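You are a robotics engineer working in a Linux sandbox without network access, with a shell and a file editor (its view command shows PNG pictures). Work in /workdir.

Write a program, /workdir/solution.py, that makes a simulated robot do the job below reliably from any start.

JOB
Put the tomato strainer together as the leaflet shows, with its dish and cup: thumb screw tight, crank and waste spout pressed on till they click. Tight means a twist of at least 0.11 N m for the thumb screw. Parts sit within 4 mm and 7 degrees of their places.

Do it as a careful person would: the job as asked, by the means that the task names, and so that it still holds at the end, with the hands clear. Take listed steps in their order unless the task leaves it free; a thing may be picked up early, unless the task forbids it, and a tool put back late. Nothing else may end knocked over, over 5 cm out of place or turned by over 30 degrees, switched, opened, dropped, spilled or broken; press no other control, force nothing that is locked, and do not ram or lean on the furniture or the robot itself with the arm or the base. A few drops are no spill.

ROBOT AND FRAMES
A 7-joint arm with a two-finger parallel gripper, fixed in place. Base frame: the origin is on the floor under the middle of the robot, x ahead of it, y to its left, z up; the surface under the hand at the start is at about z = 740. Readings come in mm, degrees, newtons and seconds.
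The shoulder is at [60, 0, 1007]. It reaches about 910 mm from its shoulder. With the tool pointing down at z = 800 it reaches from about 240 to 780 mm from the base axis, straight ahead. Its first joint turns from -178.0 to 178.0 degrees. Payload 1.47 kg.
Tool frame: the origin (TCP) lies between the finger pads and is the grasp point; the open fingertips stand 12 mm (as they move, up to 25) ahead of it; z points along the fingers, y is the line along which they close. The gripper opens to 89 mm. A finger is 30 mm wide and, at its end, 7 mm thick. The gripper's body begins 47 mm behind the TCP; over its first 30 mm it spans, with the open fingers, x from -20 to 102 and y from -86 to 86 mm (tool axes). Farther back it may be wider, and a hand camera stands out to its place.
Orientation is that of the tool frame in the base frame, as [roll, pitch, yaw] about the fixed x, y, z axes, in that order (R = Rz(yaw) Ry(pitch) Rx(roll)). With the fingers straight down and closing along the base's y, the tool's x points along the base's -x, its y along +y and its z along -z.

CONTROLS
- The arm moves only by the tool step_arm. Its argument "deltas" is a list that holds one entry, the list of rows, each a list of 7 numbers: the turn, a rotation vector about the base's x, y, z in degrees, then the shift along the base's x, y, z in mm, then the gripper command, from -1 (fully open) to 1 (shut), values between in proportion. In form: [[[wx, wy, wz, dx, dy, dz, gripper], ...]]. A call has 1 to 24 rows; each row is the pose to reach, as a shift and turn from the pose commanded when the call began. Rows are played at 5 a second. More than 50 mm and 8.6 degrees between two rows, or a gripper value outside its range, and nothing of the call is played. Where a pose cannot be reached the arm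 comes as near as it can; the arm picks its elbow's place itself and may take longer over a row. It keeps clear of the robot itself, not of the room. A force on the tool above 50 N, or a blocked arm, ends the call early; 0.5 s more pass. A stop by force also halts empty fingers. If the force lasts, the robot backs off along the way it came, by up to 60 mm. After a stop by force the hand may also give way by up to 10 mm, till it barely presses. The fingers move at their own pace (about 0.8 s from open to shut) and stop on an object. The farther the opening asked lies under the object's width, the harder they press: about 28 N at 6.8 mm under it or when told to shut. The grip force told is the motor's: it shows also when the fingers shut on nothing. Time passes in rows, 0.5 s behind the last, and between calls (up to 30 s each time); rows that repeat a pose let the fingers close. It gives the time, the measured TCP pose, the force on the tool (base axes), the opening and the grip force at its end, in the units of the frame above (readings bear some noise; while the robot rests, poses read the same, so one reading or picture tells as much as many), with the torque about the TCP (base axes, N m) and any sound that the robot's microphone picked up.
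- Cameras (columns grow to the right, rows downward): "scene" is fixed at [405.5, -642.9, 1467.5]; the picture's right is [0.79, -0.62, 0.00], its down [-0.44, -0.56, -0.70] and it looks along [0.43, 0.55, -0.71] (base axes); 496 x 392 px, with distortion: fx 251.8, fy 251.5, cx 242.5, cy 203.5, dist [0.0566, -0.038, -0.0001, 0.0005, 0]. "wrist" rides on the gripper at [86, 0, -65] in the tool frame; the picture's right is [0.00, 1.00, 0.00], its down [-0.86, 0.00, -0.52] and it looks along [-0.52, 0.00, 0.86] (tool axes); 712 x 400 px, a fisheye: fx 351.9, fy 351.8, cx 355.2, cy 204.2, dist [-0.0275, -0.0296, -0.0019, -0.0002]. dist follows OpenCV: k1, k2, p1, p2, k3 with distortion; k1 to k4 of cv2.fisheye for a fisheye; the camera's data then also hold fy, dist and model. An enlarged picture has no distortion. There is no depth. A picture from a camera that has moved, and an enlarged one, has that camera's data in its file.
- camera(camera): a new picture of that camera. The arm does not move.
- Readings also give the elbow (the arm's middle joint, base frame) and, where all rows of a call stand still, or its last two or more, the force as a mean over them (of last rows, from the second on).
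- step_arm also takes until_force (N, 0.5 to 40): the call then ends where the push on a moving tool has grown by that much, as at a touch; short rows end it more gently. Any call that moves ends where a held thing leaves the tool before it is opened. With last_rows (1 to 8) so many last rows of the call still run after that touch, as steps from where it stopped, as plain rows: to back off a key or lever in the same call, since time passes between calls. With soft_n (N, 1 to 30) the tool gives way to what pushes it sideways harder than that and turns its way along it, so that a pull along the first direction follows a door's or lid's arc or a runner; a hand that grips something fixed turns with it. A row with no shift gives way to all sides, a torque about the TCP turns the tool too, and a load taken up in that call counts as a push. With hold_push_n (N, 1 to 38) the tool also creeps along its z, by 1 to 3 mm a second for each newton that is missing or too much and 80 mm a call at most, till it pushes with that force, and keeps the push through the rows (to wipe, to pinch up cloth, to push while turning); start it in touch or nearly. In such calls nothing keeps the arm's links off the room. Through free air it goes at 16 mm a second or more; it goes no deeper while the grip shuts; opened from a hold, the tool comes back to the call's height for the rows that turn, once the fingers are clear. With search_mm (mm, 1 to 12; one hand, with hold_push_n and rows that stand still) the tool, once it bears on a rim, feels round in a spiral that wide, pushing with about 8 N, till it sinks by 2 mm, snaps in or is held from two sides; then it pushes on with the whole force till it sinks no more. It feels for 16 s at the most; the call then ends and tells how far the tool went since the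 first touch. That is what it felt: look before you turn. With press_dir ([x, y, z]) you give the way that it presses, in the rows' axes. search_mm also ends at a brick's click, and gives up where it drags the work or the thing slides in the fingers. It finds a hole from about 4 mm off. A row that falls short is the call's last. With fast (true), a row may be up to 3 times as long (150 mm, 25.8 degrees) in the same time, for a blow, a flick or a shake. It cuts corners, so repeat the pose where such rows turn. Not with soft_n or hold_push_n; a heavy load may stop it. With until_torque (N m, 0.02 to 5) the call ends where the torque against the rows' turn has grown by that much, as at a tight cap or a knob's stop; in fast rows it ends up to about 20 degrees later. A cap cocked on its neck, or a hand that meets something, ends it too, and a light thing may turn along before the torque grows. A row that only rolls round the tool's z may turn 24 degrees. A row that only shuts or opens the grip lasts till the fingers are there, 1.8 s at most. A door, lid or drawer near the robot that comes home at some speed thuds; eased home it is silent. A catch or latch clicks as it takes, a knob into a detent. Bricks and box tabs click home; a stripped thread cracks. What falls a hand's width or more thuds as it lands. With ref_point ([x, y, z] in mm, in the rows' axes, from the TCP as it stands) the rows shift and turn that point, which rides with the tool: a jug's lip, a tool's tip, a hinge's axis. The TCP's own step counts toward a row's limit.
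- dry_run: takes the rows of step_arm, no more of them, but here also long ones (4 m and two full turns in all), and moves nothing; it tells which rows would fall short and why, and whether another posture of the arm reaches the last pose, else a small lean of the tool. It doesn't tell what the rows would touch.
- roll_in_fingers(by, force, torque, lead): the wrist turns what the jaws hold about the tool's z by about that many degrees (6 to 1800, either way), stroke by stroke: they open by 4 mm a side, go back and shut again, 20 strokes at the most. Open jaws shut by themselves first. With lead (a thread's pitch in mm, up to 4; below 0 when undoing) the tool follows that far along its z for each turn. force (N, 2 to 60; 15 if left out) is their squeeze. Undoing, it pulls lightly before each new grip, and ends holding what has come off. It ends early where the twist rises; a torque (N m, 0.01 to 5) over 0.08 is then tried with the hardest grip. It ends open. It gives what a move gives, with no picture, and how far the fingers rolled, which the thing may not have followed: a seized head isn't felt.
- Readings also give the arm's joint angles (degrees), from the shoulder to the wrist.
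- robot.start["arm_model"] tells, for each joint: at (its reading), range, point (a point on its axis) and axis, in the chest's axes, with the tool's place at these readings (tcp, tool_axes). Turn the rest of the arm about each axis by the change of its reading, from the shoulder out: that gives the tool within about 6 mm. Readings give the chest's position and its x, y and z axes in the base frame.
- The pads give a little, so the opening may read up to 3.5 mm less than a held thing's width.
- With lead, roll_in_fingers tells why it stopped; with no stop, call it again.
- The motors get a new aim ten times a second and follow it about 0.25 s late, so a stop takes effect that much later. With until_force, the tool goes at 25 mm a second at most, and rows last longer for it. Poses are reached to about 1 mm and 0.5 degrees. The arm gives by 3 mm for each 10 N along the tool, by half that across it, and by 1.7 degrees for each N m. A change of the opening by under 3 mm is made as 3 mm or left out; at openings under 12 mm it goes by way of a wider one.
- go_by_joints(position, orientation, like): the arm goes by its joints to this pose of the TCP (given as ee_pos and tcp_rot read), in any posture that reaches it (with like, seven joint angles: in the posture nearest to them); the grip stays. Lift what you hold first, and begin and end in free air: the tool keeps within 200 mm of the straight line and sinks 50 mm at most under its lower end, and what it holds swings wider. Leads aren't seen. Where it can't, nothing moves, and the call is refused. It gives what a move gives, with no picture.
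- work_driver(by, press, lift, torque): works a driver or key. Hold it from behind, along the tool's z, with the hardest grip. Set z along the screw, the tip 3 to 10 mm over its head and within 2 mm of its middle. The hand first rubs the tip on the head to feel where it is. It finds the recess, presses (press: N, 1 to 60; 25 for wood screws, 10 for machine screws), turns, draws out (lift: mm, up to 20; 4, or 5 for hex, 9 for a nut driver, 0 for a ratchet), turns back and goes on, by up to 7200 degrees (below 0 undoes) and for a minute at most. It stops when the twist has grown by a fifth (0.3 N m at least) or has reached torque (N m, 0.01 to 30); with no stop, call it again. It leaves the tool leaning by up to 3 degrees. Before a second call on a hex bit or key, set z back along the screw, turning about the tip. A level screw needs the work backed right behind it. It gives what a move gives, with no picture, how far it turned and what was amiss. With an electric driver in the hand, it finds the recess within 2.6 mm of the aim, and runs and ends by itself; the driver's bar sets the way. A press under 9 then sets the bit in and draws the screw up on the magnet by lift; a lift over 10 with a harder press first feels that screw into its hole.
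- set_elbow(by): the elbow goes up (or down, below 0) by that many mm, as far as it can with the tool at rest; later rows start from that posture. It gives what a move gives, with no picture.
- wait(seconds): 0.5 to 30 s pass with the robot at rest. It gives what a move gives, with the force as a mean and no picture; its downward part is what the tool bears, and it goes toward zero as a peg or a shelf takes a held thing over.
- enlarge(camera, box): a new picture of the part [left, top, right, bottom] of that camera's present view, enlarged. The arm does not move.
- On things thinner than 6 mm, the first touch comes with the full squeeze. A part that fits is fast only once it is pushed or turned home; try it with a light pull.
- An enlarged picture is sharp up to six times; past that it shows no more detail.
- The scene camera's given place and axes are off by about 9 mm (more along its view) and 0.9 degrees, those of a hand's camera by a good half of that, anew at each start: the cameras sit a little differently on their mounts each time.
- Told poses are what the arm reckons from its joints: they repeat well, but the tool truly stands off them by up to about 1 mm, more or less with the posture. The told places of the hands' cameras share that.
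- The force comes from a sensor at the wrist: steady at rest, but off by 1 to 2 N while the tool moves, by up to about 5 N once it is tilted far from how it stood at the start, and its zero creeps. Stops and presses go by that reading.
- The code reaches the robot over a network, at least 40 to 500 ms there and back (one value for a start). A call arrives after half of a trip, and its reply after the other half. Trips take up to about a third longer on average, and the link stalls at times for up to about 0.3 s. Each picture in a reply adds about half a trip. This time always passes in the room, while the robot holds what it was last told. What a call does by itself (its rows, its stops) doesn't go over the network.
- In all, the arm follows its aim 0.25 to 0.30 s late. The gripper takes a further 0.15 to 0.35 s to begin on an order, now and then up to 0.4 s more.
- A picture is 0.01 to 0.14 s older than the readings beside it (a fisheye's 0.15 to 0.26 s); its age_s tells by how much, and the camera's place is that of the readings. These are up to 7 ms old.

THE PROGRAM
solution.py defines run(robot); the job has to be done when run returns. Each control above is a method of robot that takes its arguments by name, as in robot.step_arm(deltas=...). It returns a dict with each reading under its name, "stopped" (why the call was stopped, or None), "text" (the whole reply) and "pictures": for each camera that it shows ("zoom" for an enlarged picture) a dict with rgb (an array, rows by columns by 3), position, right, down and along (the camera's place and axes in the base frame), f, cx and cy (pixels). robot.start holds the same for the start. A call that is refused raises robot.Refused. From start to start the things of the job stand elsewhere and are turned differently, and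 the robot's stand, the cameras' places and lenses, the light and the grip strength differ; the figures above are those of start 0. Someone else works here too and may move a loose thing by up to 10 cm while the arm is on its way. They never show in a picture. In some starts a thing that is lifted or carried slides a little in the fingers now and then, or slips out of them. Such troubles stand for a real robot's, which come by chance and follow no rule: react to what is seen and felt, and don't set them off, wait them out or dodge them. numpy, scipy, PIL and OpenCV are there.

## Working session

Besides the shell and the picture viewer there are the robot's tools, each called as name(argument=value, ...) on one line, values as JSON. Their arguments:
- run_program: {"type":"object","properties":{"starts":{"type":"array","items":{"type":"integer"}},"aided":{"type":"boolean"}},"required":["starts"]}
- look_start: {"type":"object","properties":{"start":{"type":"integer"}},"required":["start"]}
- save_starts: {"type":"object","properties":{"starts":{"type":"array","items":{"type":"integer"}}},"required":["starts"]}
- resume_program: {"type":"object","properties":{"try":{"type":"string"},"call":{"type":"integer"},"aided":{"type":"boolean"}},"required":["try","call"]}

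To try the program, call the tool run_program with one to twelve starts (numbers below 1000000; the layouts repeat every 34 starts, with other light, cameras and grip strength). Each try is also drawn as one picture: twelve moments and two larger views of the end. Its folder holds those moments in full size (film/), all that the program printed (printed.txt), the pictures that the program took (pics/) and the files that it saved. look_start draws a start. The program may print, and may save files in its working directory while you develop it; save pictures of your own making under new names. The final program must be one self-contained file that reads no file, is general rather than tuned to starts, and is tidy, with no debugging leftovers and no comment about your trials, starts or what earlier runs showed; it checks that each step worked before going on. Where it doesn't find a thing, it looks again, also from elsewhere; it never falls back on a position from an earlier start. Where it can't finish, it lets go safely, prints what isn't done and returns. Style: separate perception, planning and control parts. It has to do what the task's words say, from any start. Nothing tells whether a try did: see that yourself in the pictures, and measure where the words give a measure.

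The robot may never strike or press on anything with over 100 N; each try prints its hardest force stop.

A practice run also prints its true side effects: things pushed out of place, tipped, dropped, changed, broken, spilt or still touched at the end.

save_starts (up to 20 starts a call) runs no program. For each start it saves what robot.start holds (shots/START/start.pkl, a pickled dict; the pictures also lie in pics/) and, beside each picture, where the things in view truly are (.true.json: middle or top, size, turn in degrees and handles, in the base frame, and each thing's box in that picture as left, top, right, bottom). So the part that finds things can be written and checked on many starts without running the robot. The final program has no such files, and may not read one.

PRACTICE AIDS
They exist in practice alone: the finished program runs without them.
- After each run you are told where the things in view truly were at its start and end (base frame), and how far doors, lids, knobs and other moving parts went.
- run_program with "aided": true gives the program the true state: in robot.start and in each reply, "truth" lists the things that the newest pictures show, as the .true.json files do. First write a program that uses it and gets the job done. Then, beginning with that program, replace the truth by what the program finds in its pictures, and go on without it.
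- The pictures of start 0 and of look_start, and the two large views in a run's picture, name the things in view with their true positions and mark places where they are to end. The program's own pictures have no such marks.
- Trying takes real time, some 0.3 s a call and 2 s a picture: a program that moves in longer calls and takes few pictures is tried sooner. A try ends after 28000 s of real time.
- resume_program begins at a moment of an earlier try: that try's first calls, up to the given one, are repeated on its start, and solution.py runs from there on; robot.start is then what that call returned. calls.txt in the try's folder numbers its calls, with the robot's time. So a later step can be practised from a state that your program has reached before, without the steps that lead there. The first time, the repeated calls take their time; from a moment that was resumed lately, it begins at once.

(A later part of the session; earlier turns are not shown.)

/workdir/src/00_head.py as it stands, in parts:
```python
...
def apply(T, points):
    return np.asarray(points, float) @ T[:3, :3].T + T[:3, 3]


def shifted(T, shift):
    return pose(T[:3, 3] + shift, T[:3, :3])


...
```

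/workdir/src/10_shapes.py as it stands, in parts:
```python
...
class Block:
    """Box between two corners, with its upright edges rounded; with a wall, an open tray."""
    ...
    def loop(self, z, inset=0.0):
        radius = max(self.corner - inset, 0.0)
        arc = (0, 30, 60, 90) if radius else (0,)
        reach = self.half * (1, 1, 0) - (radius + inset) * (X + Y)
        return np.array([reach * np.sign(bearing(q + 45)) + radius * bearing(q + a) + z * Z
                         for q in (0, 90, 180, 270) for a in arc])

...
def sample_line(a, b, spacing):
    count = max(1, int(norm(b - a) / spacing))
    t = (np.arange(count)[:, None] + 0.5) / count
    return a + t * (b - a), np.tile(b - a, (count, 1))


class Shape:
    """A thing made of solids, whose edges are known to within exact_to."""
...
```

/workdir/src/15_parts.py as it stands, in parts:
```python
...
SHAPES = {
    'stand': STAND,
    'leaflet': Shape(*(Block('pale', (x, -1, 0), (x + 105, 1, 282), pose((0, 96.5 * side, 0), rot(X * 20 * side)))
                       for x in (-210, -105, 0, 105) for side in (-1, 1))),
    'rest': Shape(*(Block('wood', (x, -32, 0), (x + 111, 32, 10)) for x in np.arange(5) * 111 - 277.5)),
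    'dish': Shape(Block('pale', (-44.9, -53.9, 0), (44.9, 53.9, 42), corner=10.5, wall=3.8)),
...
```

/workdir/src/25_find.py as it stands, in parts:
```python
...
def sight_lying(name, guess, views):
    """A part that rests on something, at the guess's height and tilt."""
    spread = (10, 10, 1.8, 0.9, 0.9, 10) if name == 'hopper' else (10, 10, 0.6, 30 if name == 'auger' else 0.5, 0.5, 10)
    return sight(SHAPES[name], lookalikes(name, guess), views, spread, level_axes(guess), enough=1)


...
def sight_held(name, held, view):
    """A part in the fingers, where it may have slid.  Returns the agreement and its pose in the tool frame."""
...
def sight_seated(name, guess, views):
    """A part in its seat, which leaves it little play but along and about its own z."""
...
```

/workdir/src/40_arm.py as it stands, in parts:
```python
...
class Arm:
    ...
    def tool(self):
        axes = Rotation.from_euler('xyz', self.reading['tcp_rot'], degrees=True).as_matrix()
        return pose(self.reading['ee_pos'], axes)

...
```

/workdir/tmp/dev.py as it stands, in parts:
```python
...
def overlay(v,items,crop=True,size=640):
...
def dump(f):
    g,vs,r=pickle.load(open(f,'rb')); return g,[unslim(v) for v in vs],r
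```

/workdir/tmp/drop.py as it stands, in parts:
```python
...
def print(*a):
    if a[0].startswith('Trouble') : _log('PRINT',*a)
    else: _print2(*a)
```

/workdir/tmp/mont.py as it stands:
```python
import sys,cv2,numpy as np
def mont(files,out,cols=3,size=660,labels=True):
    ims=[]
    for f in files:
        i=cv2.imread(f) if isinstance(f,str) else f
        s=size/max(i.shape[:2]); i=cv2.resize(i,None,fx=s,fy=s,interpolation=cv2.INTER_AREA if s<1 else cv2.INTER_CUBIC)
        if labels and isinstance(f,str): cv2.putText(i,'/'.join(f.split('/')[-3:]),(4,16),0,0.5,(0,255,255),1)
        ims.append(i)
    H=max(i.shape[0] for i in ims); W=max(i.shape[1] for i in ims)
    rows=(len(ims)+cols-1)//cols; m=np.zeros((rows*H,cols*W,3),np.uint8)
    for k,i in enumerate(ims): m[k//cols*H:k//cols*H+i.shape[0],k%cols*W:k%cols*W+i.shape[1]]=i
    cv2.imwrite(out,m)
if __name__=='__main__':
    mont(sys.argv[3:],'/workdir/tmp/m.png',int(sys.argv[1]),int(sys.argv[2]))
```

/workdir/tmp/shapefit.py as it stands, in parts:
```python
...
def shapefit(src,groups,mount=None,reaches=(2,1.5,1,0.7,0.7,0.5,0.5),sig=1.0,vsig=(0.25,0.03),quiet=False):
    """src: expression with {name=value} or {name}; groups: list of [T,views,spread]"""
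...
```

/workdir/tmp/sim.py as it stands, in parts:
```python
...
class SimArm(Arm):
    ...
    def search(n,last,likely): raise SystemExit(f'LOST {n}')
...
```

```bash
cd /workdir && python3 tmp/mont.py 2 640 runs/040_start9/o0038_held_dish.jpg runs/040_start9/o0045_held_dish.jpg runs/040_start9/o0053_seated_dish.jpg runs/040_start9/o0448_seated_dish.jpg; for f in runs/0{28,29,37,40}_start*/log.txt; do echo $f | cut -c6-17 | tr '\n' ' '; grep -B3 -A1 "push dish" $f | grep "held\|push\|seated" | tail -3 | sed -e 's/.*held dish/H/; s/.*push dish/P/; s/.*seated dish/S/; s/change \[[^]]*\]//; s/lean.*//; s/in stand \[[^]]*\]//; s/gap [0-9.]*//' | tr '\n' ' ' | cut -c1-230; echo; done
```

```text
028_start11/ H q=0.86   err [-0.2  0.1 -0.9] (true [671.0, -4.0, 821.0] 90.0/1) P True short by -0.3 [618.  -5. 797.]  S q=0.96 offsets [-0.6  0.9  0.6]  err [-0.5 -1.2 -0.2] (true [671.0, -4.0, 775.0] 90.0/0) 

028_start12/ H q=0.91   err [ 0.3 -0.2 -1.7] (true [570.0, 97.0, 821.0] -90.0/1) P True short by -0.5 [622.  95. 797.]  S q=0.96 offsets [-0.6  1.3  0.7]  err [ 0.5 -0.4 -0.5] (true [570.0, 95.0, 775.0] -90.0/0) 

028_start3/l H q=0.84   err [ 0.1 -1.2 -1.5] (true [520.0, 96.0, 821.0] 90.0/1) P True short by -1.2 [572.  93. 798.]  S q=0.78 offsets [1.4 1.5 1.3]  err [ 1.  -2.3  1.4] (true [520.0, 96.0, 775.0] 90.0/0) 

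028_start5/l H q=0.90   err [ 0.4 -0.7 -1.1] (true [620.0, 146.0, 821.0] -90.0/1) P True short by -0.3 [673. 144. 797.]  S q=0.87 offsets [-0.5  0.9  0.5]  err [ 0.5 -2.3 -0.2] (true [620.0, 146.0, 775.0] -90.0/0) 

029_start13/ H q=0.86   err [ 0.9 -0.3 -0.5] (true [569.0, 196.0, 820.0] -90.0/1) P True short by 0.5 [571. 153. 795.]  S q=0.93 offsets [-0.5  0.9  0.4]  err [ 1.4 -0.1 -0.2] (true [570.0, 196.0, 775.0] -91.0/0) 

029_start14/ H q=0.76   err [-0.1 -0.2 -1.3] (true [570.0, -54.0, 821.0] -90.0/1) P True short by -0.7 [622. -55. 797.]  S q=0.87 offsets [-0.3  2.1  1.1]  err [ 1.9 -0.5  0. ] (true [570.0, -54.0, 775.0] -90.0/0) 

029_start15/ H q=0.89   err [ 0.3  0.2 -1.1] (true [570.0, 96.0, 821.0] 90.0/1) P True short by -0.5 [623.  95. 797.]  S q=0.96 offsets [-1.   0.7  0.8]  err [ 0.5 -0.8 -0.5] (true [570.0, 96.0, 775.0] 90.0/0) 

029_start16/ H q=0.88   err [-0.5 -0.8 -0.2] (true [571.0, 47.0, 820.0] 90.0/1) P True short by -0.5 [518.  46. 797.]  S q=0.95 offsets [-0.7  0.3  0.8]  err [ 0.3 -0.6 -0.7] (true [570.0, 47.0, 775.0] 90.0/0) 

029_start17/ H q=0.92   err [-0.3 -0.1 -0.1] (true [671.0, 96.0, 820.0] -91.0/2) P True short by 0.3 [618.  96. 796.]  S q=0.95 offsets [-0.2  0.   0.5]  err [ 0.   0.2 -0.1] (true [670.0, 96.0, 775.0] -90.0/0) 

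029_start18/ H q=0.92   err [ 1.  -0.6 -1.5] (true [569.0, 146.0, 821.0] 90.0/1) P True short by -0.8 [623. 145. 798.]  S q=0.94 offsets [-0.8  1.   0.8]  err [ 0.2 -1.3 -0.9] (true [571.0, 146.0, 775.0] 90.0/0) 

029_start19/ H q=0.94   err [ 0.3 -0.5 -1.6] (true [570.0, 96.0, 821.0] -90.0/1) P True short by -0.5 [622.  94. 797.]  S q=0.89 offsets [-1.2  1.5  0.8]  err [ 0.7 -1.3 -1.4] (true [570.0, 95.0, 775.0] -90.0/0) 

029_start5/l H q=0.84   err [ 0.3 -1.  -1. ] (true [621.0, 146.0, 821.0] -90.0/1) P True short by -0.3 [568. 144. 797.]  S q=0.94 offsets [-0.6  0.3  0.5]  err [ 0.3 -1.6 -0.3] (true [620.0, 146.0, 775.0] -90.0/0) 

037_start0/l H q=0.78   err [ 0.4 -0.5 -1.4] (true [669.0, 46.0, 821.0] -90.0/1) P True short by -0.9 [670.   3. 797.]  S q=0.86 offsets [-0.5  0.8  0.2]  err [ 0.7  0.1 -0.5] (true [670.0, 46.0, 775.0] -90.0/0) 

037_start13/ H q=0.82   err [-0.2 -0.3 -1.6] (true [571.0, 196.0, 822.0] -90.0/1) P True short by -1.5 [572. 152. 803.]  S q=0.94 offsets [-0.6  1.6  0.5]  err [ 1.1 -0.5 -0.4] (true [570.0, 195.0, 775.0] -90.0/0) 

037_start14/ H q=0.70   err [ 0.8  0.8 -1.7] (true [570.0, -56.0, 823.0] -90.0/1) P True short by -0.6 [622. -56. 798.]  S q=0.86 offsets [-0.3  1.6  1.1]  err [ 2.  -0.4  0.1] (true [569.0, -55.0, 775.0] -90.0/0) 

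037_start15/ H q=0.78   err [ 0.4  0.6 -1.5] (true [570.0, 95.0, 822.0] 89.0/1) P True short by -2.0 [622.  95. 799.]  S q=0.92 offsets [-1.   1.8  0.7]  err [ 0.5 -1.  -0.5] (true [570.0, 95.0, 775.0] 90.0/0) 

037_start16/ H q=0.82   err [-0.1  0.8 -1.4] (true [570.0, 45.0, 821.0] 90.0/2) P True short by -1.1 [518.  44. 797.]  S q=0.97 offsets [-0.8  0.9  0.5]  err [-0.6 -0.7 -0.6] (true [571.0, 46.0, 775.0] 90.0/0) 

037_start19/ H q=0.82   err [-0.2  0.9 -2.8] (true [570.0, 94.0, 822.0] -90.0/2) P True short by -1.5 [622.  93. 797.]  S q=0.89 offsets [-1.4  0.7  1. ]  err [ 0.5 -0.6 -1.7] (true [570.0, 95.0, 775.0] -90.0/0) 

037_start5/l H q=0.80   err [ 0.2 -1.1 -1.4] (true [620.0, 145.0, 822.0] -90.0/2) P True short by -0.7 [568. 143. 797.]  S q=0.92 offsets [-0.5  0.6  0.7]  err [-0.2 -2.   0.1] (true [621.0, 146.0, 775.0] -90.0/0) 

037_start8/l H q=0.80   err [-0.2  0.2 -1.8] (true [620.0, 145.0, 822.0] -90.0/1) P True short by -1.5 [673. 144. 798.]  S q=0.96 offsets [-0.4  1.2  0.7]  err [ 0.2 -0.6 -0.2] (true [620.0, 145.0, 775.0] -90.0/0) 

040_start12/ H q=0.79   err [ 0.3  0.5 -2.3] (true [570.0, 95.0, 822.0] -90.0/1) P True short by -1.8 [623.  94. 798.]  S q=0.96 offsets [-0.6  1.   0.9]  err [ 0.4 -1.1 -0.7] (true [570.0, 96.0, 775.0] -91.0/0) 

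040_start3/l H q=0.74   err [ 0.1 -0.6 -2. ] (true [520.0, 96.0, 822.0] 90.0/2) P True short by -1.8 [572.  93. 797.]  S q=0.84 offsets [-0.2  1.9  1. ]  err [ 0.6 -2.  -0.2] (true [520.0, 95.0, 775.0] 90.0/0) 

040_start47/ H q=0.78   err [-0.6 -1.2 -2.1] (true [571.0, 197.0, 822.0] -91.0/1) P True short by -0.4 [571. 153. 796.]  S q=0.80 offsets [-0.2  1.   1.1]  err [ 1.1 -1.3 -0.2] (true [570.0, 197.0, 775.0] -90.0/0) 

040_start48/ H q=0.80   err [ 0.2  0.2 -1.3] (true [570.0, -54.0, 821.0] -90.0/1) P True short by -1.8 [622. -56. 798.]  S q=0.95 offsets [-0.4  2.   0.7]  err [-0.2 -0.8 -0.3] (true [571.0, -55.0, 775.0] -90.0/0) 

040_start50/ H q=0.80   err [ 0.3  0.  -1.6] (true [570.0, 44.0, 822.0] 90.0/1) P True short by -1.4 [518.  43. 798.]  S q=0.96 offsets [-0.8  0.8  0.9]  err [-0.2 -1.  -0.7] (true [570.0, 45.0, 775.0] 90.0/0) 

040_start9/l H q=0.81   err [-0.   1.1 -2.6] (true [570.0, 95.0, 823.0] 90.0/1) P True short by 1.6 [622.  94. 798.]  S q=0.86 offsets [1.7 1.7 3.1]  err [ 0.4 -0.8 -1.1] (true [570.0, 95.0, 778.0] 89.0/4) 
```

View /workdir/tmp/m.png

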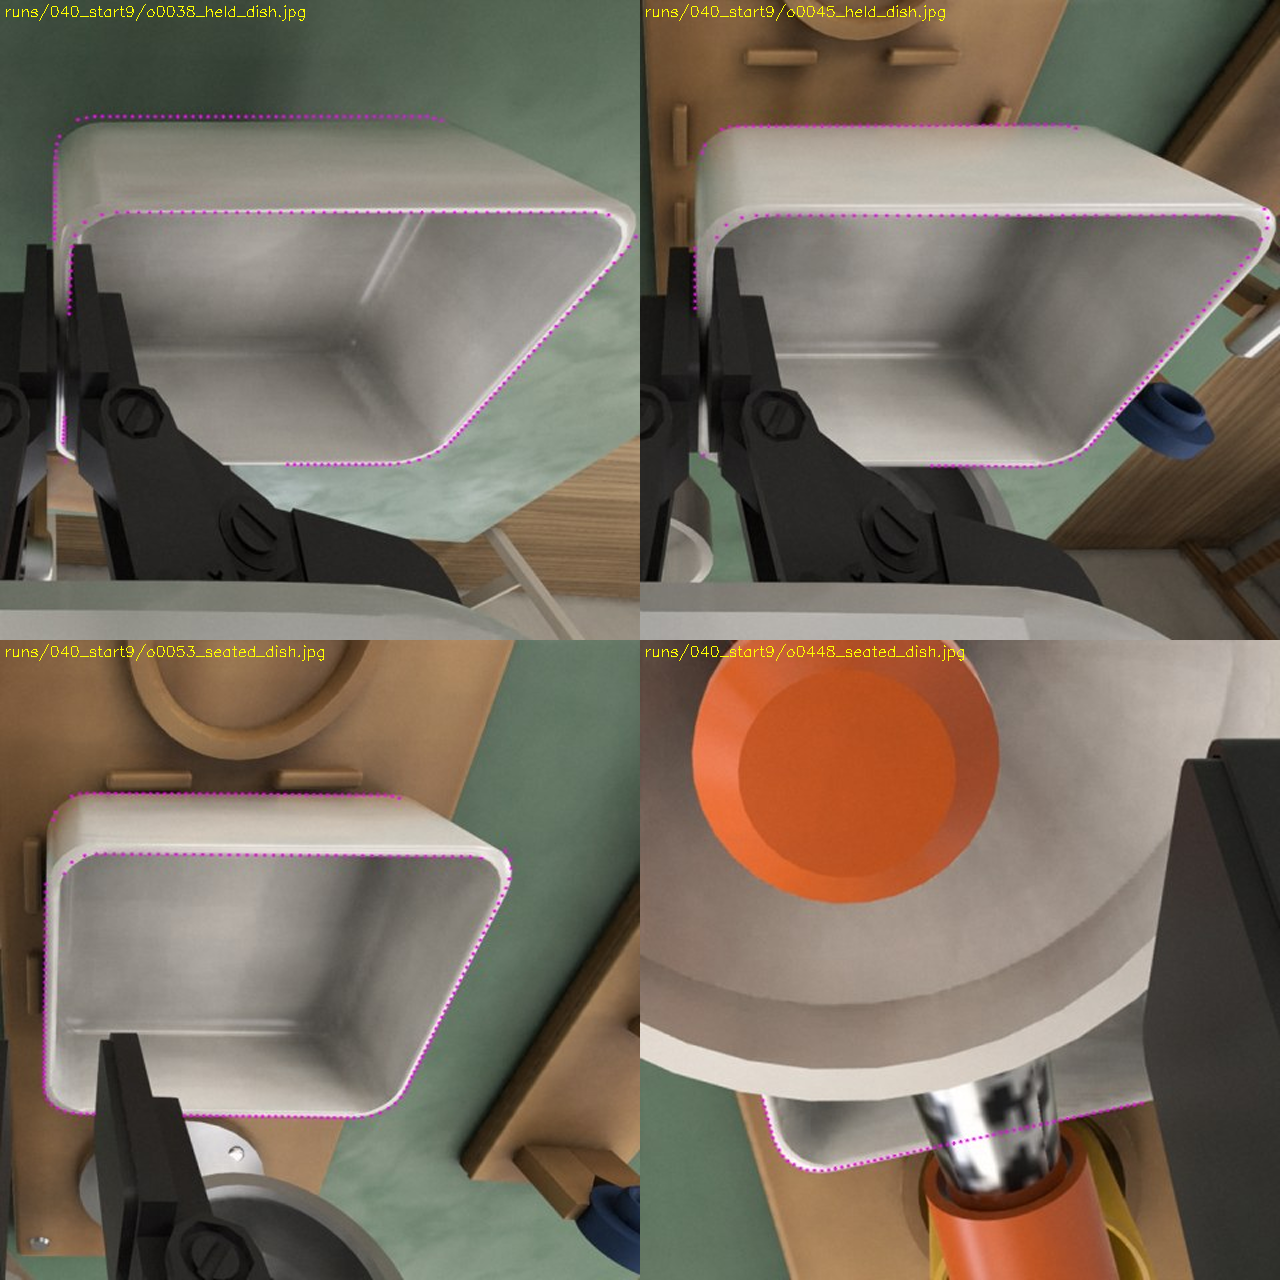

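```bash
cd /workdir && cat src/10_shapes.py; sed -n '/^def best_first/,$p' src/25_find.py
```

```text
# =============================================================================
# Models: solids, the parts, the stand
# =============================================================================

class Lathe:
    """Solid of revolution about its z; profile is a closed list of (r, z)."""

    def __init__(self, colour, profile, place=None, smooth=()):
        self.colour = colour
        self.profile = np.array(profile, float)
        self.place = pose() if place is None else place
        self.faces = [(a, b) for a, b in zip(self.profile, np.roll(self.profile, -1, 0))
                      if a[0] > 0 or b[0] > 0]
        self.creases = [p for i, p in enumerate(self.profile) if p[0] > 0 and i not in smooth]

    @staticmethod
    def ring(r, z, count):
        a = np.arange(count) * 2 * np.pi / count
        return np.column_stack([r * np.cos(a), r * np.sin(a), np.full(count, z)])

    def edges(self, eye, spacing):
        """Points and tangents of the creases, and of the outline seen from the eye."""
        points, tangents = [], []
        for r, z in self.creases:
            ring = self.ring(r, z, max(10, int(2 * np.pi * r / spacing)))
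            points.append(ring)
            tangents.append(np.cross(Z, ring))
        for (r0, z0), (r1, z1) in self.faces:
            if z1 - z0 < 1:
                continue
            cosine = (r0 + (r1 - r0) / (z1 - z0) * (eye[2] - z0)) / max(np.hypot(*eye[:2]), 1e-6)
            if abs(cosine) >= 1:
                continue
            for side in (-1, 1):
                out = bearing(heading(eye) + side * np.degrees(np.arccos(cosine)))
                line = sample_line(r0 * out + z0 * Z, r1 * out + z1 * Z, spacing / 2)
                points.append(line[0])
                tangents.append(line[1])
        return np.vstack(points), np.vstack(tangents)

    def hides(self, points, rays):
        hidden = np.zeros(len(points), bool)
        p, d = points[:, :2], rays[:, :2]
        with np.errstate(divide='ignore', invalid='ignore'):
            for (r0, z0), (r1, z1) in self.faces:
                if z0 == z1:
                    s = (z0 - points[:, 2]) / rays[:, 2]
                    r = np.linalg.norm(p + d * s[:, None], axis=1)
                    hidden |= (s > 0) & (r > min(r0, r1)) & (r < max(r0, r1))
                    continue
                slope = (r1 - r0) / (z1 - z0)
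                r, dr = r0 + slope * (points[:, 2] - z0), slope * rays[:, 2]
                a, b, c = (d * d).sum(1) - dr * dr, (p * d).sum(1) - r * dr, (p * p).sum(1) - r * r
                root = np.sqrt(b * b - a * c)
                for s in ((-b - root) / a, (-b + root) / a):
                    z = points[:, 2] + s * rays[:, 2]
                    hidden |= (s > 0) & (z > min(z0, z1)) & (z < max(z0, z1))
        return hidden

    def lumps(self):
        """Point sets whose convex hulls make up the solid's outer form."""
        return [np.vstack([self.ring(*a, 20), self.ring(*b, 20)]) for a, b in self.faces if b[1] > a[1]]

    def distance(self, points):
        """Distance of points from the surface, below zero inside."""
        flat = np.column_stack([np.hypot(points[:, 0], points[:, 1]), points[:, 2]])
        nearest = np.full(len(points), np.inf)
        inside = np.zeros(len(points), bool)
        for a, b in self.faces:
            t = np.clip((flat - a) @ (b - a) / ((b - a) @ (b - a)), 0, 1)
            nearest = np.minimum(nearest, np.linalg.norm(flat - a - t[:, None] * (b - a), axis=1))
            if a[1] != b[1]:
                t = (flat[:, 1] - a[1]) / (b[1] - a[1])
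                inside ^= (t >= 0) & (t < 1) & (flat[:, 0] < a[0] + t * (b[0] - a[0]))
        return np.where(inside, -nearest, nearest)


class Block:
    """Box between two corners, with its upright edges rounded; with a wall, an open tray."""
    FOOT = 1.7  # how far a tray's rounded foot seems to stand in

    def __init__(self, colour, low, high, place=None, corner=0.0, wall=0.0):
        self.colour, self.corner, self.wall = colour, corner, wall
        low, high = np.array(low, float), np.array(high, float)
        self.half = (high - low) / 2
        self.place = (pose() if place is None else place) @ pose((low + high) / 2)

    def loop(self, z, inset=0.0):
        radius = max(self.corner - inset, 0.0)
        arc = (0, 30, 60, 90) if radius else (0,)
        reach = self.half * (1, 1, 0) - (radius + inset) * (X + Y)
        return np.array([reach * np.sign(bearing(q + 45)) + radius * bearing(q + a) + z * Z
                         for q in (0, 90, 180, 270) for a in arc])

    def edges(self, eye, spacing):
        top, bottom = self.loop(self.half[2]), self.loop(-self.half[2])
        lines = [] if self.corner else list(zip(top, bottom))
        if self.wall:
            inner, foot = self.loop(self.half[2], self.wall), self.loop(self.FOOT - self.half[2], self.FOOT)
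            for i in range(len(top)):
                faces_eye = np.cross(top[i] - top[i - 1], Z) @ (eye - top[i]) > 0
                lines += [(loop[i - 1], loop[i]) for loop in ((inner, foot) if faces_eye else (top,))]
        else:
            lines += [(loop[i - 1], loop[i]) for loop in (top, bottom) for i in range(len(top))]
        points, tangents = zip(*(sample_line(a, b, spacing) for a, b in lines))
        return np.vstack(points), np.vstack(tangents)

    def hides(self, points, rays):
        half = self.half - 0.3 * self.corner * (X + Y) - (0, 0, self.FOOT * bool(self.wall))
        with np.errstate(divide='ignore', invalid='ignore'):
            a, b = (-half - points) / rays, (half - points) / rays
            enter, leave = np.minimum(a, b).max(1), np.maximum(a, b).min(1)
            hidden = leave > np.maximum(enter, 0)
            if self.wall:
                hidden &= (points + rays * np.maximum(enter, 0)[:, None])[:, 2] < half[2] - 1
        return hidden

    def lumps(self):
        return [np.vstack([self.loop(self.half[2]), self.loop(-self.half[2], self.wall)])]

    def distance(self, points):
        q = np.abs(points[:, :2]) - self.half[:2] + self.corner
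        side = np.linalg.norm(np.maximum(q, 0), axis=1) + np.minimum(q.max(1), 0) - self.corner
        q = np.column_stack([side, np.abs(points[:, 2]) - self.half[2]])
        outer = np.linalg.norm(np.maximum(q, 0), axis=1) + np.minimum(q.max(1), 0)
        if not self.wall:
            return outer
        return np.maximum(outer, np.minimum(-side - self.wall, points[:, 2] + self.half[2] - self.wall))


class Coil:
    """Round bead wound about z; stations lists (z, outer radius) for each half turn."""

    def __init__(self, colour, stations, bead):
        self.colour, self.bead, self.place = colour, bead, pose()
        stations = np.array(stations, float)
        steps = np.arange(len(stations))
        t = np.arange(0, steps[-1] + 1e-6, 1 / 18)
        r = np.interp(t, steps, stations[:, 1]) - bead
        self.path = np.column_stack([r * np.cos(np.pi * t), -r * np.sin(np.pi * t),
                                     np.interp(t, steps, stations[:, 0])])

    def edges(self, eye, spacing):
        tangents = np.gradient(self.path, axis=0)
        out = self.bead * unit(np.cross(tangents, eye - self.path))
        return np.vstack([self.path + out, self.path - out]), np.vstack([tangents, tangents])

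    def hides(self, points, rays):
        along = rays @ self.path.T - (points * rays).sum(1)[:, None]
        square = (points ** 2).sum(1)[:, None] + (self.path ** 2).sum(1) - 2 * points @ self.path.T
        return ((along > 0) & (square - along ** 2 < (0.9 * self.bead) ** 2)).any(1)

    def lumps(self):
        ball = self.bead * np.vstack([np.eye(3), -np.eye(3)])
        return [(self.path[i:i + 7:3, None] + ball).reshape(-1, 3) for i in range(0, len(self.path) - 1, 6)]

    def distance(self, points):
        return np.linalg.norm(points[:, None] - self.path[::3], axis=2).min(1) - self.bead


def sample_line(a, b, spacing):
    count = max(1, int(norm(b - a) / spacing))
    t = (np.arange(count)[:, None] + 0.5) / count
    return a + t * (b - a), np.tile(b - a, (count, 1))


class Shape:
    """A thing made of solids, whose edges are known to within exact_to."""

    def __init__(self, *solids, exact_to=0.45):
        self.solids, self.exact_to = solids, exact_to
        self.lumps = [(s.colour, apply(s.place, lump)) for s in solids for lump in s.lumps()]
        self.points = np.vstack([lump for _, lump in self.lumps])
        self.lump_centres = np.array([lump.mean(0) for _, lump in self.lumps])
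        self.round = not any(isinstance(s, Block) for s in solids)
        self.centre = (self.points.min(0) + self.points.max(0)) / 2
        self.radius = float(np.linalg.norm(self.points - self.centre, axis=1).max())

    def edges(self, T, eye, spacing):
        """Points and tangents, in the base frame, of the edges that the eye sees."""
        points, tangents = [], []
        for solid in self.solids:
            place = T @ solid.place
            p, t = solid.edges(apply(inverse(place), eye), spacing)
            points.append(apply(place, p))
            tangents.append(unit(t) @ place[:3, :3].T)
        points, tangents = np.vstack(points), np.vstack(tangents)
        seen = ~self.hides(T, points, eye)
        return points[seen], tangents[seen]

    def hides(self, T, points, eye):
        """Which of the points the thing, at T, hides from the eye."""
        rays = unit(eye - points)
        hidden = np.zeros(len(points), bool)
        for solid in self.solids:
            place = T @ solid.place
            hidden |= solid.hides(apply(inverse(place), points + 0.8 * rays), rays @ place[:3, :3])
        return hidden

    def skin(self, spacing):
        """Points all over the outer form, about that far apart."""
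        points = []
        for _, lump in self.lumps:
            a, b = np.split(lump, 2)
            loops = [a + t * (b - a) for t in np.linspace(0, 1, int(norm(b[0] - a[0]) / spacing) + 2)]
            for loop in loops + [(loop + loop.mean(0)) / 2 for loop in (a, b)]:
                for p, q in zip(loop, np.roll(loop, -1, 0)):
                    points.append(np.linspace(p, q, int(norm(q - p) / spacing) + 1, endpoint=False))
        points = np.vstack(points)
        return points[np.unique(np.round(points / (0.5 * spacing)), axis=0, return_index=True)[1]]

    def distance(self, T, points):
        return np.min([s.distance(apply(inverse(T @ s.place), points)) for s in self.solids], axis=0)


def best_first(scored):
    return sorted(scored, key=itemgetter(0), reverse=True)


# =============================================================================
# Perception: where a part is exactly
# =============================================================================

class Squeezed(Shape):
    """A soft thing, narrowed along a direction of the base frame."""

    def __init__(self, shape, direction, share):
        super().__init__(*shape.solids)
        self.direction, self.share = direction, share

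    def edges(self, T, eye, spacing):
        points, tangents = super().edges(T, eye, spacing)
        return points - (1 - self.share) * np.outer((points - T[:3, 3]) @ self.direction, self.direction), tangents


def sight(shape, guesses, views, spread, axes, enough):
    """Fits from each guess, narrowly and then widely, till one agrees well enough.  Returns the best agreement and pose."""
    best = 0.0, guesses[0]
    for guess, reaches in product(guesses, ((1.5, 1, 0.7, 0.5), (7, 3.5, 1.7, 0.8, 0.5))):
        T = fit_pose(shape, guess, views, spread, pose(apply(guess, shape.centre), axes), reaches)
        best = max(best, (agreement(shape, T, views), T), key=itemgetter(0))
        if best[0] > enough:
            break
    return best


def lookalikes(name, T):
    """Poses whose outlines can't be told from T's from afar."""
    if name == 'auger':
        return [T @ pose(axes=rot(Z * spin)) for spin in range(0, 360, 60)]
    if name in ('spout', 'bushing'):
        return [T, turned(T, T[:3, 0] * 180, apply(T, SHAPES[name].centre))]
    return [T]


def level_axes(T):
    return axes_from(Z, T[:3, 2] if abs(T[2, 2]) < 0.9 else X)


def sight_lying(name, guess, views):
    """A part that rests on something, at the guess's height and tilt."""
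    spread = (10, 10, 1.8, 0.9, 0.9, 10) if name == 'hopper' else (10, 10, 0.6, 30 if name == 'auger' else 0.5, 0.5, 10)
    return sight(SHAPES[name], lookalikes(name, guess), views, spread, level_axes(guess), enough=1)


def polished(fit, attempt, enough):
    """Tries for a better fit near the last one as long as that helps."""
    for _ in range(5):
        before = fit[0]
        if before < enough:
            fit = best_first([fit, attempt(fit[1])])[0]
        if fit[0] < before + 0.015:
            break
    return fit


def sight_anyhow(name, guesses, views):
    """A part that may lie in any way."""
    shape, spread = SHAPES[name], (10, 10, 8, 30 if name == 'auger' else 10, 10, 10)

    def attempt(T):
        axes, centre = level_axes(T), apply(T, shape.centre)
        nudged = [T] + [shifted(T, side * step) for step in (*axes.T * 6, T[:3, 2] * 14) for side in (1, -1)]
        nudged += [turned(T, side * 9 * axis, centre) for axis in axes.T[1:] for side in (1, -1)]
        return sight(shape, nudged, views, spread, axes, enough=0.8)

    best = 0.0, guesses[0]
    for fit in best_first(sight_lying(name, T, views) for T in guesses)[:4]:
        if best[0] < 0.75:
            best = best_first([best, polished(fit, attempt, 0.8)])[0]
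    return best


def sight_held(name, held, view):
    """A part in the fingers, where it may have slid.  Returns the agreement and its pose in the tool frame."""
    tool, shapes = view.tool, [SHAPES[name]]
    if name == 'bushing':
        shapes = [Squeezed(SHAPES[name], tool[:3, 1], share) for share in (0.92, 0.94, 0.96, 0.98)]
    spread = (4, 0.5, 4, 8 if name == 'auger' else 2, 7, 2)

    def best_of(T, pitches, shifts):
        guesses = [tool @ turned(pose((x, 0, z)), Y * pitch, (0, 0, 14)) @ inverse(tool) @ T
                   for pitch, x, z in product(pitches, shifts, shifts)]
        fits = [sight(shape, guesses, [view], spread, tool[:3, :3], enough=1) for shape in shapes]
        return max(fits, key=lambda fit: fit[0] - 0.03 * min(norm((fit[1] - T)[:3, 3]), 5))

    fit = best_of(tool @ held, (0,), (0,))
    if fit[0] < 0.65 or not is_near(fit[1], tool @ held, 2, 2.5):
        fit = best_first([(fit[0] + 0.01, fit[1]), best_of(tool @ held, (0, 7, -7, 14, -14), (0, 5, -5))])[0]
        if fit[0] < 0.65:
            fit = best_first([fit, best_of(tool @ held, (23, -23, 35, -35, 50, -50), (0, 6, -6))])[0]
        fit = polished(fit, lambda T: best_of(T, (0, 3.5, -3.5), (0, 2.5, -2.5)), enough=1)
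    return fit[0], inverse(tool) @ fit[1]


def sight_seated(name, guess, views):
    """A part in its seat, which leaves it little play but along and about its own z."""
    sideways = 3 if name in ('dish', 'cup', 'plunger') else 1.2
    guesses = [guess @ pose((0, 0, along)) for along in (0, 4, -4, 9, -9)]
    if name == 'crank':
        guesses = [guess @ pose(axes=rot(Z * spin)) for spin in (0, 8, -8, 18, -18, 35, -35, 60, -60, 90, -90)]
    spread = (12, 12, 3, 2, 2, 12) if name == 'crank' else (sideways, sideways, 4, 2, 2, 12)
    return sight(SHAPES[name], guesses, views, spread, guess[:3, :3], enough=0.85)
```

```bash
cd /workdir && cat src/20_view.py; cat tmp/shapefit.py | head -60
```

```text
# =============================================================================
# Perception: pictures, and fitting shapes to their edges
# =============================================================================

class View:
    """A picture of the hand's camera.  mount: the camera in the tool frame; covers: what may hide things."""

    def __init__(self, picture, tool, mount, covers=()):
        self.rgb = np.ascontiguousarray(picture['rgb'])
        self.camera = tool @ mount
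        self.focal = np.array([picture['f'], picture.get('fy', picture['f'])])
        self.middle = np.array([picture['cx'], picture['cy']])
        self.fisheye = np.array(picture['dist']) if picture.get('model') == 'fisheye' else None
        self.tool = tool
        self.covers = list(covers)
        self.size = np.array(self.rgb.shape[1::-1])
        lab = cv2.cvtColor(self.rgb.astype(np.float32) / 255, cv2.COLOR_RGB2Lab)
        self.lab = cv2.GaussianBlur(lab * np.float32((1, 1.6, 1.6)), (0, 0), 0.7)

    def shrunk(self, times):
        """An enlarged picture with fewer pixels."""
        cx, cy = (self.middle + 0.5) / times - 0.5
        rgb = cv2.resize(self.rgb, None, fx=1 / times, fy=1 / times, interpolation=cv2.INTER_AREA)
        picture = {'rgb': rgb, 'f': self.focal[0] / times, 'fy': self.focal[1] / times, 'cx': cx, 'cy': cy}
        return View(picture, self.tool, inverse(self.tool) @ self.camera, self.covers)

    @property
    def eye(self):
        return self.camera[:3, 3]

    def bend(self, angle):
        return angle * (1 + sum(k * angle ** (2 * i + 2) for i, k in enumerate(self.fisheye)))

    def project(self, points):
        c = apply(inverse(self.camera), np.atleast_2d(points))
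        if self.fisheye is None:
            scale = 1 / np.maximum(c[:, 2], 1e-3)
        else:
            r = np.maximum(np.hypot(c[:, 0], c[:, 1]), 1e-9)
            angle = np.arctan2(r, c[:, 2])
            scale = np.where(angle < 1.3, self.bend(angle), angle) / r
        return self.middle + self.focal * c[:, :2] * scale[:, None]

    def rays(self, pixels):
        xy = (np.atleast_2d(pixels) - self.middle) / self.focal
        if self.fisheye is not None:
            angles = np.linspace(0, 1.3, 200)
            r = np.maximum(np.linalg.norm(xy, axis=1), 1e-9)
            xy = xy * (np.tan(np.interp(r, self.bend(angles), angles)) / r)[:, None]
        return unit(np.column_stack([xy, np.ones(len(xy))])) @ self.camera[:3, :3].T

    def at_height(self, pixels, z):
        """Where the rays of the pixels meet the level z."""
        rays = self.rays(pixels)
        return self.eye + rays * ((z - self.eye[2]) / np.minimum(rays[:, 2], -1e-3))[:, None]

    def holds(self, pixels, margin=0):
        return np.all((pixels >= margin) & (pixels <= self.size - 1 - margin), axis=1)

    def scale_at(self, point):
        """Pixels to the mm."""
        return self.focal[0] / norm(point - self.eye)


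class Matches:
    """The picture's edges that lie nearest to a shape's, within reach (mm)."""
    FAINT, CLEAR = 0.7, 3.0

    def __init__(self, view, shape, T, reach):
        self.view = view
        scale = view.scale_at(apply(T, shape.centre))
        points, tangents = shape.edges(T, view.eye, max(7 / scale, shape.radius / 50))
        pixels = view.project(points)
        along = view.project(points + 0.1 * tangents) - pixels
        keep = view.holds(pixels, 4) & (np.linalg.norm(along, axis=1) > 0.025 * scale)
        self.in_picture = int(keep.sum())
        for cover, place in view.covers:
            if cover is not shape:
                keep[keep] = ~cover.hides(place, points[keep], view.eye)
        self.points = apply(inverse(T), points[keep])
        self.count = int(keep.sum())
        along = unit(along[keep])
        self.normals = along[:, ::-1] * (-1, 1)
        self.span = max(reach * scale, 2.0)
        self.targets, self.weights = pixels[keep], np.zeros(self.count)
        if self.count:
            self.search(along)

    def search(self, along):
        step = max(self.span / 20, 0.5)
        offsets = np.arange(-int(self.span / step) - 4, int(self.span / step) + 5) * step
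        line = self.targets[:, None] + offsets[:, None] * self.normals[:, None]
        profile = np.mean([cv2.remap(self.view.lab, np.float32(line + k * along[:, None]), None, cv2.INTER_LINEAR,
                                     borderMode=cv2.BORDER_REPLICATE) for k in (-3, -1, 1, 3)], axis=0)
        slope = gaussian_filter1d(profile, 1.3, axis=1, order=1, mode='nearest')
        strength = np.linalg.norm(slope, axis=2) / min(step, 1.0)
        before, here, after = strength[:, :-2], strength[:, 1:-1], strength[:, 2:]
        peaks = (here >= before) & (here > after) & (here > self.FAINT) & (np.abs(offsets[1:-1]) <= self.span)
        score = peaks * np.sqrt(here) * np.exp(-(offsets[1:-1] / self.span) ** 2)
        pick = np.arange(self.count), score.argmax(1)
        a, b, c = before[pick], here[pick], after[pick]
        found = offsets[1:-1][pick[1]] + step * np.clip(0.5 * (c - a) / np.maximum(2 * b - a - c, 1e-6), -1, 1)
        self.targets = self.targets + found[:, None] * self.normals
        self.weights = peaks[pick] * np.minimum(b / self.CLEAR, 1.0)

    def errors(self, T):
        return ((self.view.project(apply(T, self.points)) - self.targets) * self.normals).sum(1)

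    def linearised(self, T):
        """Points, errors (pixels), the errors' gradients by the points, and robust weights."""
        points, errors = apply(T, self.points), self.errors(T)
        gradients = np.column_stack([(self.errors(shifted(T, 0.05 * axis)) - errors) / 0.05 for axis in (X, Y, Z)])
        return points, errors, gradients, self.weights / (1 + (errors / max(self.span / 5, 0.7)) ** 2) ** 1.5


def motion_columns(points, gradients, frame):
    """How errors change as the points shift along (mm) and turn about (degrees) a frame's axes."""
    turning = np.cross(points - frame[:3, 3], gradients) * np.pi / 180
    return np.hstack([gradients @ frame[:3, :3], turning @ frame[:3, :3]])


def motion(six):
    return pose(six[:3], rot(six[3:]))


EDGE_NOISE = 2.5  # pixels; generous, since the errors of neighbouring points go together


def fit_pose(shape, guess, views, spread, frame=None, reaches=(4, 2, 1, 0.5)):
    """Refines a pose.  spread: how far the guess may be off along and about the frame's axes."""
    if frame is None:
        frame = pose(apply(guess, shape.centre))
    six, T = np.zeros(6), guess
    prior = np.diag(1 / np.square(spread))
    for reach in reaches:
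        matches = [Matches(view, shape, T, reach) for view in views]
        for _ in range(4):
            H, g = prior.copy(), prior @ six
            for match in matches:
                points, errors, gradients, weights = match.linearised(T)
                J = motion_columns(points, gradients, frame @ pose(six[:3]))
                H += J.T @ (J * weights[:, None]) / EDGE_NOISE ** 2
                g += J.T @ (weights * errors) / EDGE_NOISE ** 2
            six = six - np.linalg.solve(H, g)
            T = frame @ motion(six) @ inverse(frame) @ guess
    return T


def agreement(shape, T, views):
    """Share of the shape's visible edges that the pictures show at their place; each may be shifted a little.

    An edge counts the more, the fewer others tell the same about the pose.  What is all but hidden counts little.
    """
    hits, columns, in_picture = [], [], 0
    for view in views:
        here = fit_pose(shape, T, [view], (0.3, 0.3, 0.3, 0.01, 0.01, 0.01), reaches=(1.2, 0.6)) if len(views) > 1 else T
        match = Matches(view, shape, here, 2 * shape.exact_to)
        points, errors, gradients, _ = match.linearised(here)
        hits.append(match.weights * (np.abs(errors) < max(match.span / 2, 1.2)))
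        columns.append(motion_columns(points, gradients, pose(apply(here, shape.centre))))
        in_picture += match.in_picture
    hits, J = np.concatenate(hits), np.vstack(columns)
    weights = (J @ np.linalg.inv(J.T @ J + np.eye(6)) * J).sum(1) + 6 / max(len(hits), 1)
    return hits @ weights / max(weights.sum(), 1) * min(len(hits) / max(0.2 * in_picture, 30), 1)


def fit_stand_and_mount(seen, mount, views):
    """Fits the stand's pose and the camera's seat on the hand to views, given where each view shows the stand."""
    spread = [50, 50, 0.6, 0.06, 0.06, 20] + [6, 6, 6, 1, 1, 1] + [0.35, 0.35, 0.35, 0.04, 0.04, 0.04] * len(views)
    prior, state = np.diag(1 / np.square(spread)), np.zeros(len(spread))
    T = stand = pose((*seen[0][:2, 3], TABLE), rot(Z * heading(seen[0][:3, 0])))
    for first in (True, False, False):
        matches = [Matches(view, STAND, place if first else T, 0.8) for view, place in zip(views, seen)]
        for _ in range(3):
            H, g = prior.copy(), prior @ state
            for i, match in enumerate(matches):
                points, errors, gradients, weights = match.linearised(T)
                weights = match.weights if first else weights
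                J = np.zeros((len(points), len(state)))
                J[:, :6] = motion_columns(points, gradients, T)
                J[:, 6:12] = J[:, 12 + 6 * i:18 + 6 * i] = -motion_columns(points, gradients, match.view.camera)
                H += J.T @ (J * weights[:, None]) / EDGE_NOISE ** 2
                g += J.T @ (weights * errors) / EDGE_NOISE ** 2
            state = state - np.linalg.solve(H, g)
            T, seat = stand @ motion(state[:6]), mount @ motion(state[6:12])
            for i, view in enumerate(views):
                view.camera = view.tool @ seat @ motion(state[12 + 6 * i:18 + 6 * i])
    return T, seat


from dev import *
import re
def raw(shape,T,eye,sp):
    P=[]
    for s in shape.solids:
        pl=T@s.place; p,t=s.edges(apply(inverse(pl),eye),sp); P.append(apply(pl,p))
    return np.vstack(P)
def shapefit(src,groups,mount=None,reaches=(2,1.5,1,0.7,0.7,0.5,0.5),sig=1.0,vsig=(0.25,0.03),quiet=False):
    """src: expression with {name=value} or {name}; groups: list of [T,views,spread]"""
    names=[];vals=[]
    for n,v in re.findall(r'\{(\w+)=([-\d.]+)\}',src): names.append(n); vals.append(float(v))
    code=re.sub(r'\{(\w+)(=[-\d.]+)?\}',r'P_["\1"]',src)
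    make=lambda x: eval(code,dict(globals(),P_=dict(zip(names,x))))
    x0=np.array(vals)+1e-4*np.random.RandomState(0).rand(len(vals)); n=len(x0); views=[v for g in groups for v in g[1]]
    spread=[sig]*n
    for g in groups: spread+=list(g[2])
    spread+=[6,6,6,1,1,1] if mount is not None else [1e-4]*6
    spread+=([vsig[0]]*3+[vsig[1]]*3)*len(views)
    prior=np.diag(1/np.square(spread)); st=np.zeros(len(spread)); T0=[g[0] for g in groups]; c0=[v.camera for v in views]
    om=n+6*len(groups); fr=[pose(apply(T,make(x0).centre)) for T in T0]
    for reach in reaches:
        x=x0+st[:n]; sh=make(x); pert=[make(x+1e-5*np.eye(n)[k]) for k in range(n)]; H=prior.copy(); g=prior@st; i=0
        for gi,G in enumerate(groups):
            T=G[0]
            for v in G[1]:
                m=Matches(v,sh,T,reach); sp=max(7/v.scale_at(apply(T,sh.centre)),sh.radius/50)
                pts,e,gr,w=m.linearised(T); r0=raw(sh,T,v.eye,sp)
                from scipy.spatial import cKDTree
                idx=cKDTree(r0).query(pts)[1]; J=np.zeros((len(pts),len(st)))
                for k in range(n):
                    r=raw(pert[k],T,v.eye,sp)
                    if r.shape==r0.shape: J[:,k]=((r-r0)[idx]/1e-5*gr).sum(1)
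                J[:,n+6*gi:n+6*gi+6]=motion_columns(pts,gr,fr[gi])
                J[:,om:om+6]=J[:,om+6+6*i:om+12+6*i]=-motion_columns(pts,gr,v.camera)
                H+=J.T@(J*w[:,None])/EDGE_NOISE**2; g+=J.T@(w*e)/EDGE_NOISE**2; i+=1
        st=st-1.2*np.linalg.solve(H,g)
        for gi,G in enumerate(groups): G[0]=fr[gi]@motion(st[n+6*gi:n+6*gi+6])@inverse(fr[gi])@T0[gi]
        for i,v in enumerate(views): v.camera=c0[i]@motion(st[om:om+6])@motion(st[om+6+6*i:om+12+6*i])
    x=x0+st[:n]; sd=np.sqrt(np.diag(np.linalg.inv(H)))
    print(' '.join(f'{a}={b:.2f}({c:.2f})' for a,b,c in zip(names,x,sd)))
    sh=make(x)
    for G in groups: print(six(G[0]),[round(float(agreement(sh,G[0],[v])),2) for v in G[1]])
    if mount is not None: mount=mount@motion(st[om:om+6]); print('mount',six(mount))
    return sh,mount
```

```bash
cd /workdir/tmp && export OMP_NUM_THREADS=1 && cat > d1.py <<'E'
from dev import *
import re
def truth(f):
    run,call=os.path.dirname(f),int(os.path.basename(f)[1:5])
    for l in open(run+'/log.txt'):
        if l.startswith(f'[{call} ') and 'dish q=' in l and '(true' in l: return np.array(eval(re.search(r'true (\[.*?\])',l).group(1)))
held=[]; 
for run in sorted(glob.glob('/workdir/runs/0[34][0-9]_start*')):
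    fs=sorted(glob.glob(run+'/d00*_held_dish.pkl'))
    if len(fs)>=2 and run[14:17] in('037','040'): held.append((dump(fs[0]),dump(fs[1]),truth(fs[0]),truth(fs[1])))
seated=[(dump(f),truth(f)) for f in sorted(glob.glob('/workdir/runs/0[34][70]_start*/d00*_seated_dish.pkl'))]
lying=[(dump(f),truth(f)) for f in sorted(glob.glob('/workdir/runs/0[34][70]_start*/d00*_lying_dish.pkl'))]
pickle.dump((held,seated,lying),open('/tmp/dish.pkl','wb')) if 0 else None
def test(tag):
    sh=SHAPES['dish']; R=[]
    for a,b,ta,tb in held:
        q0,h0=sight_held('dish',a[0],a[1][0]); q1,h1=sight_held('dish',h0,b[1][0])
        R.append(np.r_[q0,q1,(h1-a[0])[:3,3],apply(b[1][0].tool@h1,sh.centre)-tb])
    R=np.array(R); S=np.array([np.r_[(r:=sight_seated('dish',g,v))[0],apply(r[1],sh.centre)-t] for (g,v,_),t in seated])
    Ly=np.array([np.r_[(r:=sight_lying('dish',g,v))[0],apply(r[1],sh.centre)-t] for (g,v,_),t in lying])
    print(tag,'held',R.mean(0),'sd',R.std(0)[2:],'seated',S.mean(0),'lying',Ly.mean(0),flush=True)
if __name__=='__main__':
  for foot in (1.7,2.3,2.9):
    Block.FOOT=foot; test(foot)
E
python3 d1.py
```

```text
1.7 held [ 0.77  0.79 -1.62  0.16  1.73  0.25  0.06 -1.62] sd [0.47 0.69 1.43 0.32 0.68 0.72] seated [ 0.91  0.4  -0.88 -0.53] lying [ 0.87  0.46 -0.26 -0.29]
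2.3 held [ 0.79  0.82 -0.18  0.03  0.85  0.51 -0.91 -0.72] sd [0.33 0.21 1.22 0.57 0.55 0.45] seated [ 0.84  0.39 -1.49 -0.14] lying [ 0.84  0.9  -0.18 -0.05]
2.9 held [ 0.8   0.83  1.15 -0.23 -0.04  0.88 -1.93  0.18] sd [0.22 0.66 1.53 1.   0.8  0.51] seated [ 0.78  0.71 -1.64 -0.07] lying [ 0.78  0.57 -0.17 -0.14]
```

```bash
cd /workdir/tmp && export OMP_NUM_THREADS=1 && cat > d2.py <<'E'
from d1 import *
import shapefit as sf
class Tray(Block):
    def __init__(s,hx,hy,h,corner,wall,fz,fi,ri=0):
        Block.__init__(s,'pale',(-hx,-hy,0),(hx,hy,h),corner=corner,wall=wall); s.fz,s.fi,s.ri=fz,fi,ri
    def edges(self, eye, spacing):
        top=self.loop(self.half[2]-self.ri); lines=[]
        inner, foot = self.loop(self.half[2], self.wall), self.loop(self.fz - self.half[2], self.fi)
        for i in range(len(top)):
            faces_eye = np.cross(top[i] - top[i - 1], Z) @ (eye - top[i]) > 0
            lines += [(loop[i - 1], loop[i]) for loop in ((inner, foot) if faces_eye else (top,))]
        points, tangents = zip(*(sample_line(a, b, spacing) for a, b in lines))
        return np.vstack(points), np.vstack(tangents)
sf.Tray=Tray; sh=SHAPES['dish']; G=[]
def at(T,t): return shifted(T,t+np.array([0.3,-0.3,-0.4])-apply(T,sh.centre))
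for a,b,ta,tb in held: G.append([at(b[1][0].tool@b[2][1],tb),[b[1][0]],(.5,.5,.5,1,1,1)])
for (g,v,r),t in seated[:14]: G.append([at(r[1],t),[v[0]],(.5,.5,.3,.1,.1,1)]) if t[2]<776 else 0
for (g,v,r),t in lying[:14]: G.append([at(r[1],t),[v[0]],(.5,.5,.3,.1,.1,1)])
s,_=sf.shapefit("Shape(Tray({hx=44.9},{hy=53.9},{h=42},{c=10.5},{w=3.8},{fz=1.7},{fi=1.7},{ri=0.0}))",G,reaches=(2,1.5,1,1,.7,.7,.5,.5))
mont_=[overlay(G[i][1][0],[(s,G[i][0])]) for i in (0,3,16,30)]
for i,m in enumerate(mont_): cv2.imwrite(f'/tmp/q{i}.png',m)
E
python3 d2.py | head -50; python3 mont.py 2 640 /tmp/q[0-3].png
```

```text
hx=45.01(0.05) hy=54.08(0.06) h=42.10(0.21) c=11.75(0.09) w=3.29(0.07) fz=4.96(0.29) fi=0.54(0.08) ri=0.61(0.19)
[669.16  45.51 799.3   -0.01   0.14  89.72] [0.88]
[569.8  196.89 793.39   0.13  -0.86  89.76] [0.75]
[570.24 -56.06 801.69  -0.17  -0.26 -90.1 ] [0.82]
[570.17  95.01 800.64   0.29   0.33  89.83] [0.7]
[570.04  44.68 799.62  -0.7   -0.48 -89.91] [0.9]
[570.9   94.05 801.39  -0.53   0.73 -89.99] [0.59]
[620.26 142.99 800.71  -1.63  -1.6  -89.88] [0.74]
[620.01 144.58 800.44  -0.25  -0.35 -90.1 ] [0.91]
[570.35  94.55 800.57  -0.38   0.05  89.93] [0.63]
[518.61  96.63 798.53   0.28   1.05 -89.91] [0.85]
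[569.15 196.69 797.9   -0.43   0.12  90.19] [0.8]
[570.35 -54.26 799.63   0.21  -0.51 -90.28] [0.9]
[570.28  43.22 800.54  -0.57  -0.41 -90.4 ] [0.88]
[569.07  97.29 798.67  -0.02   1.21 -89.74] [0.59]
[670.06  46.04 753.67  -0.03   0.15  90.15] [0.97]
[570.31 194.54 753.67   0.01   0.4   90.36] [0.95]
[569.7  -54.78 753.77   1.15  -0.33 -90.39] [0.82]
[570.4   94.79 753.58   0.36  -0.68  90.06] [0.98]
[570.72  45.88 753.55   0.29   0.48 -89.78] [0.99]
[570.3   94.79 753.36   0.63   0.78 -90.24] [0.87]
[621.14 145.81 753.72   0.05   0.5  -89.31] [0.39]
[620.13 145.08 753.71   0.61   0.32 -90.28] [0.96]
[570.29  95.63 753.51   0.42  -0.48  89.3 ] [0.98]
[520.22  94.98 753.62   1.05  -0.2  -89.82] [0.45]
[570.88 -55.1  753.64   0.64   0.24 -90.37] [0.99]
[570.01  44.74 753.48   0.42   0.54 -89.58] [0.97]
[ 632.28 -316.88  739.68    0.06    0.28   14.11] [0.52]
[ 609.64 -225.74  739.71    0.05    0.37   95.49] [0.97]
[ 643.8  -404.05  739.75   -0.14    0.47   -7.02] [0.98]
[ 611.2  -227.3   739.7     0.65   -0.49  132.18] [0.95]
[ 615.92 -338.4   739.59   -0.13    0.72   -4.49] [0.98]
[ 635.2  -181.39  739.39    0.12    0.64   25.03] [0.98]
[ 709.09 -251.99  739.71   -0.13    0.57  -29.83] [0.51]
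[654.97 -94.17 739.57  -0.12   0.48  38.82] [0.59]
[ 630.76 -186.27  739.33    0.84   -0.62  162.84] [0.98]
[ 536.16 -316.58  739.51   -0.05    0.45    9.13] [0.97]
[ 609.47 -225.53  739.69    0.11    0.3    95.43] [0.99]
[ 550.28 -198.97  739.77    0.28    0.12   59.4 ] [0.98]
[ 643.73 -403.9   739.77    0.1     0.46   -7.04] [0.97]
[ 615.22 -339.3   739.64   -0.2     0.68   -4.63] [0.98]
```

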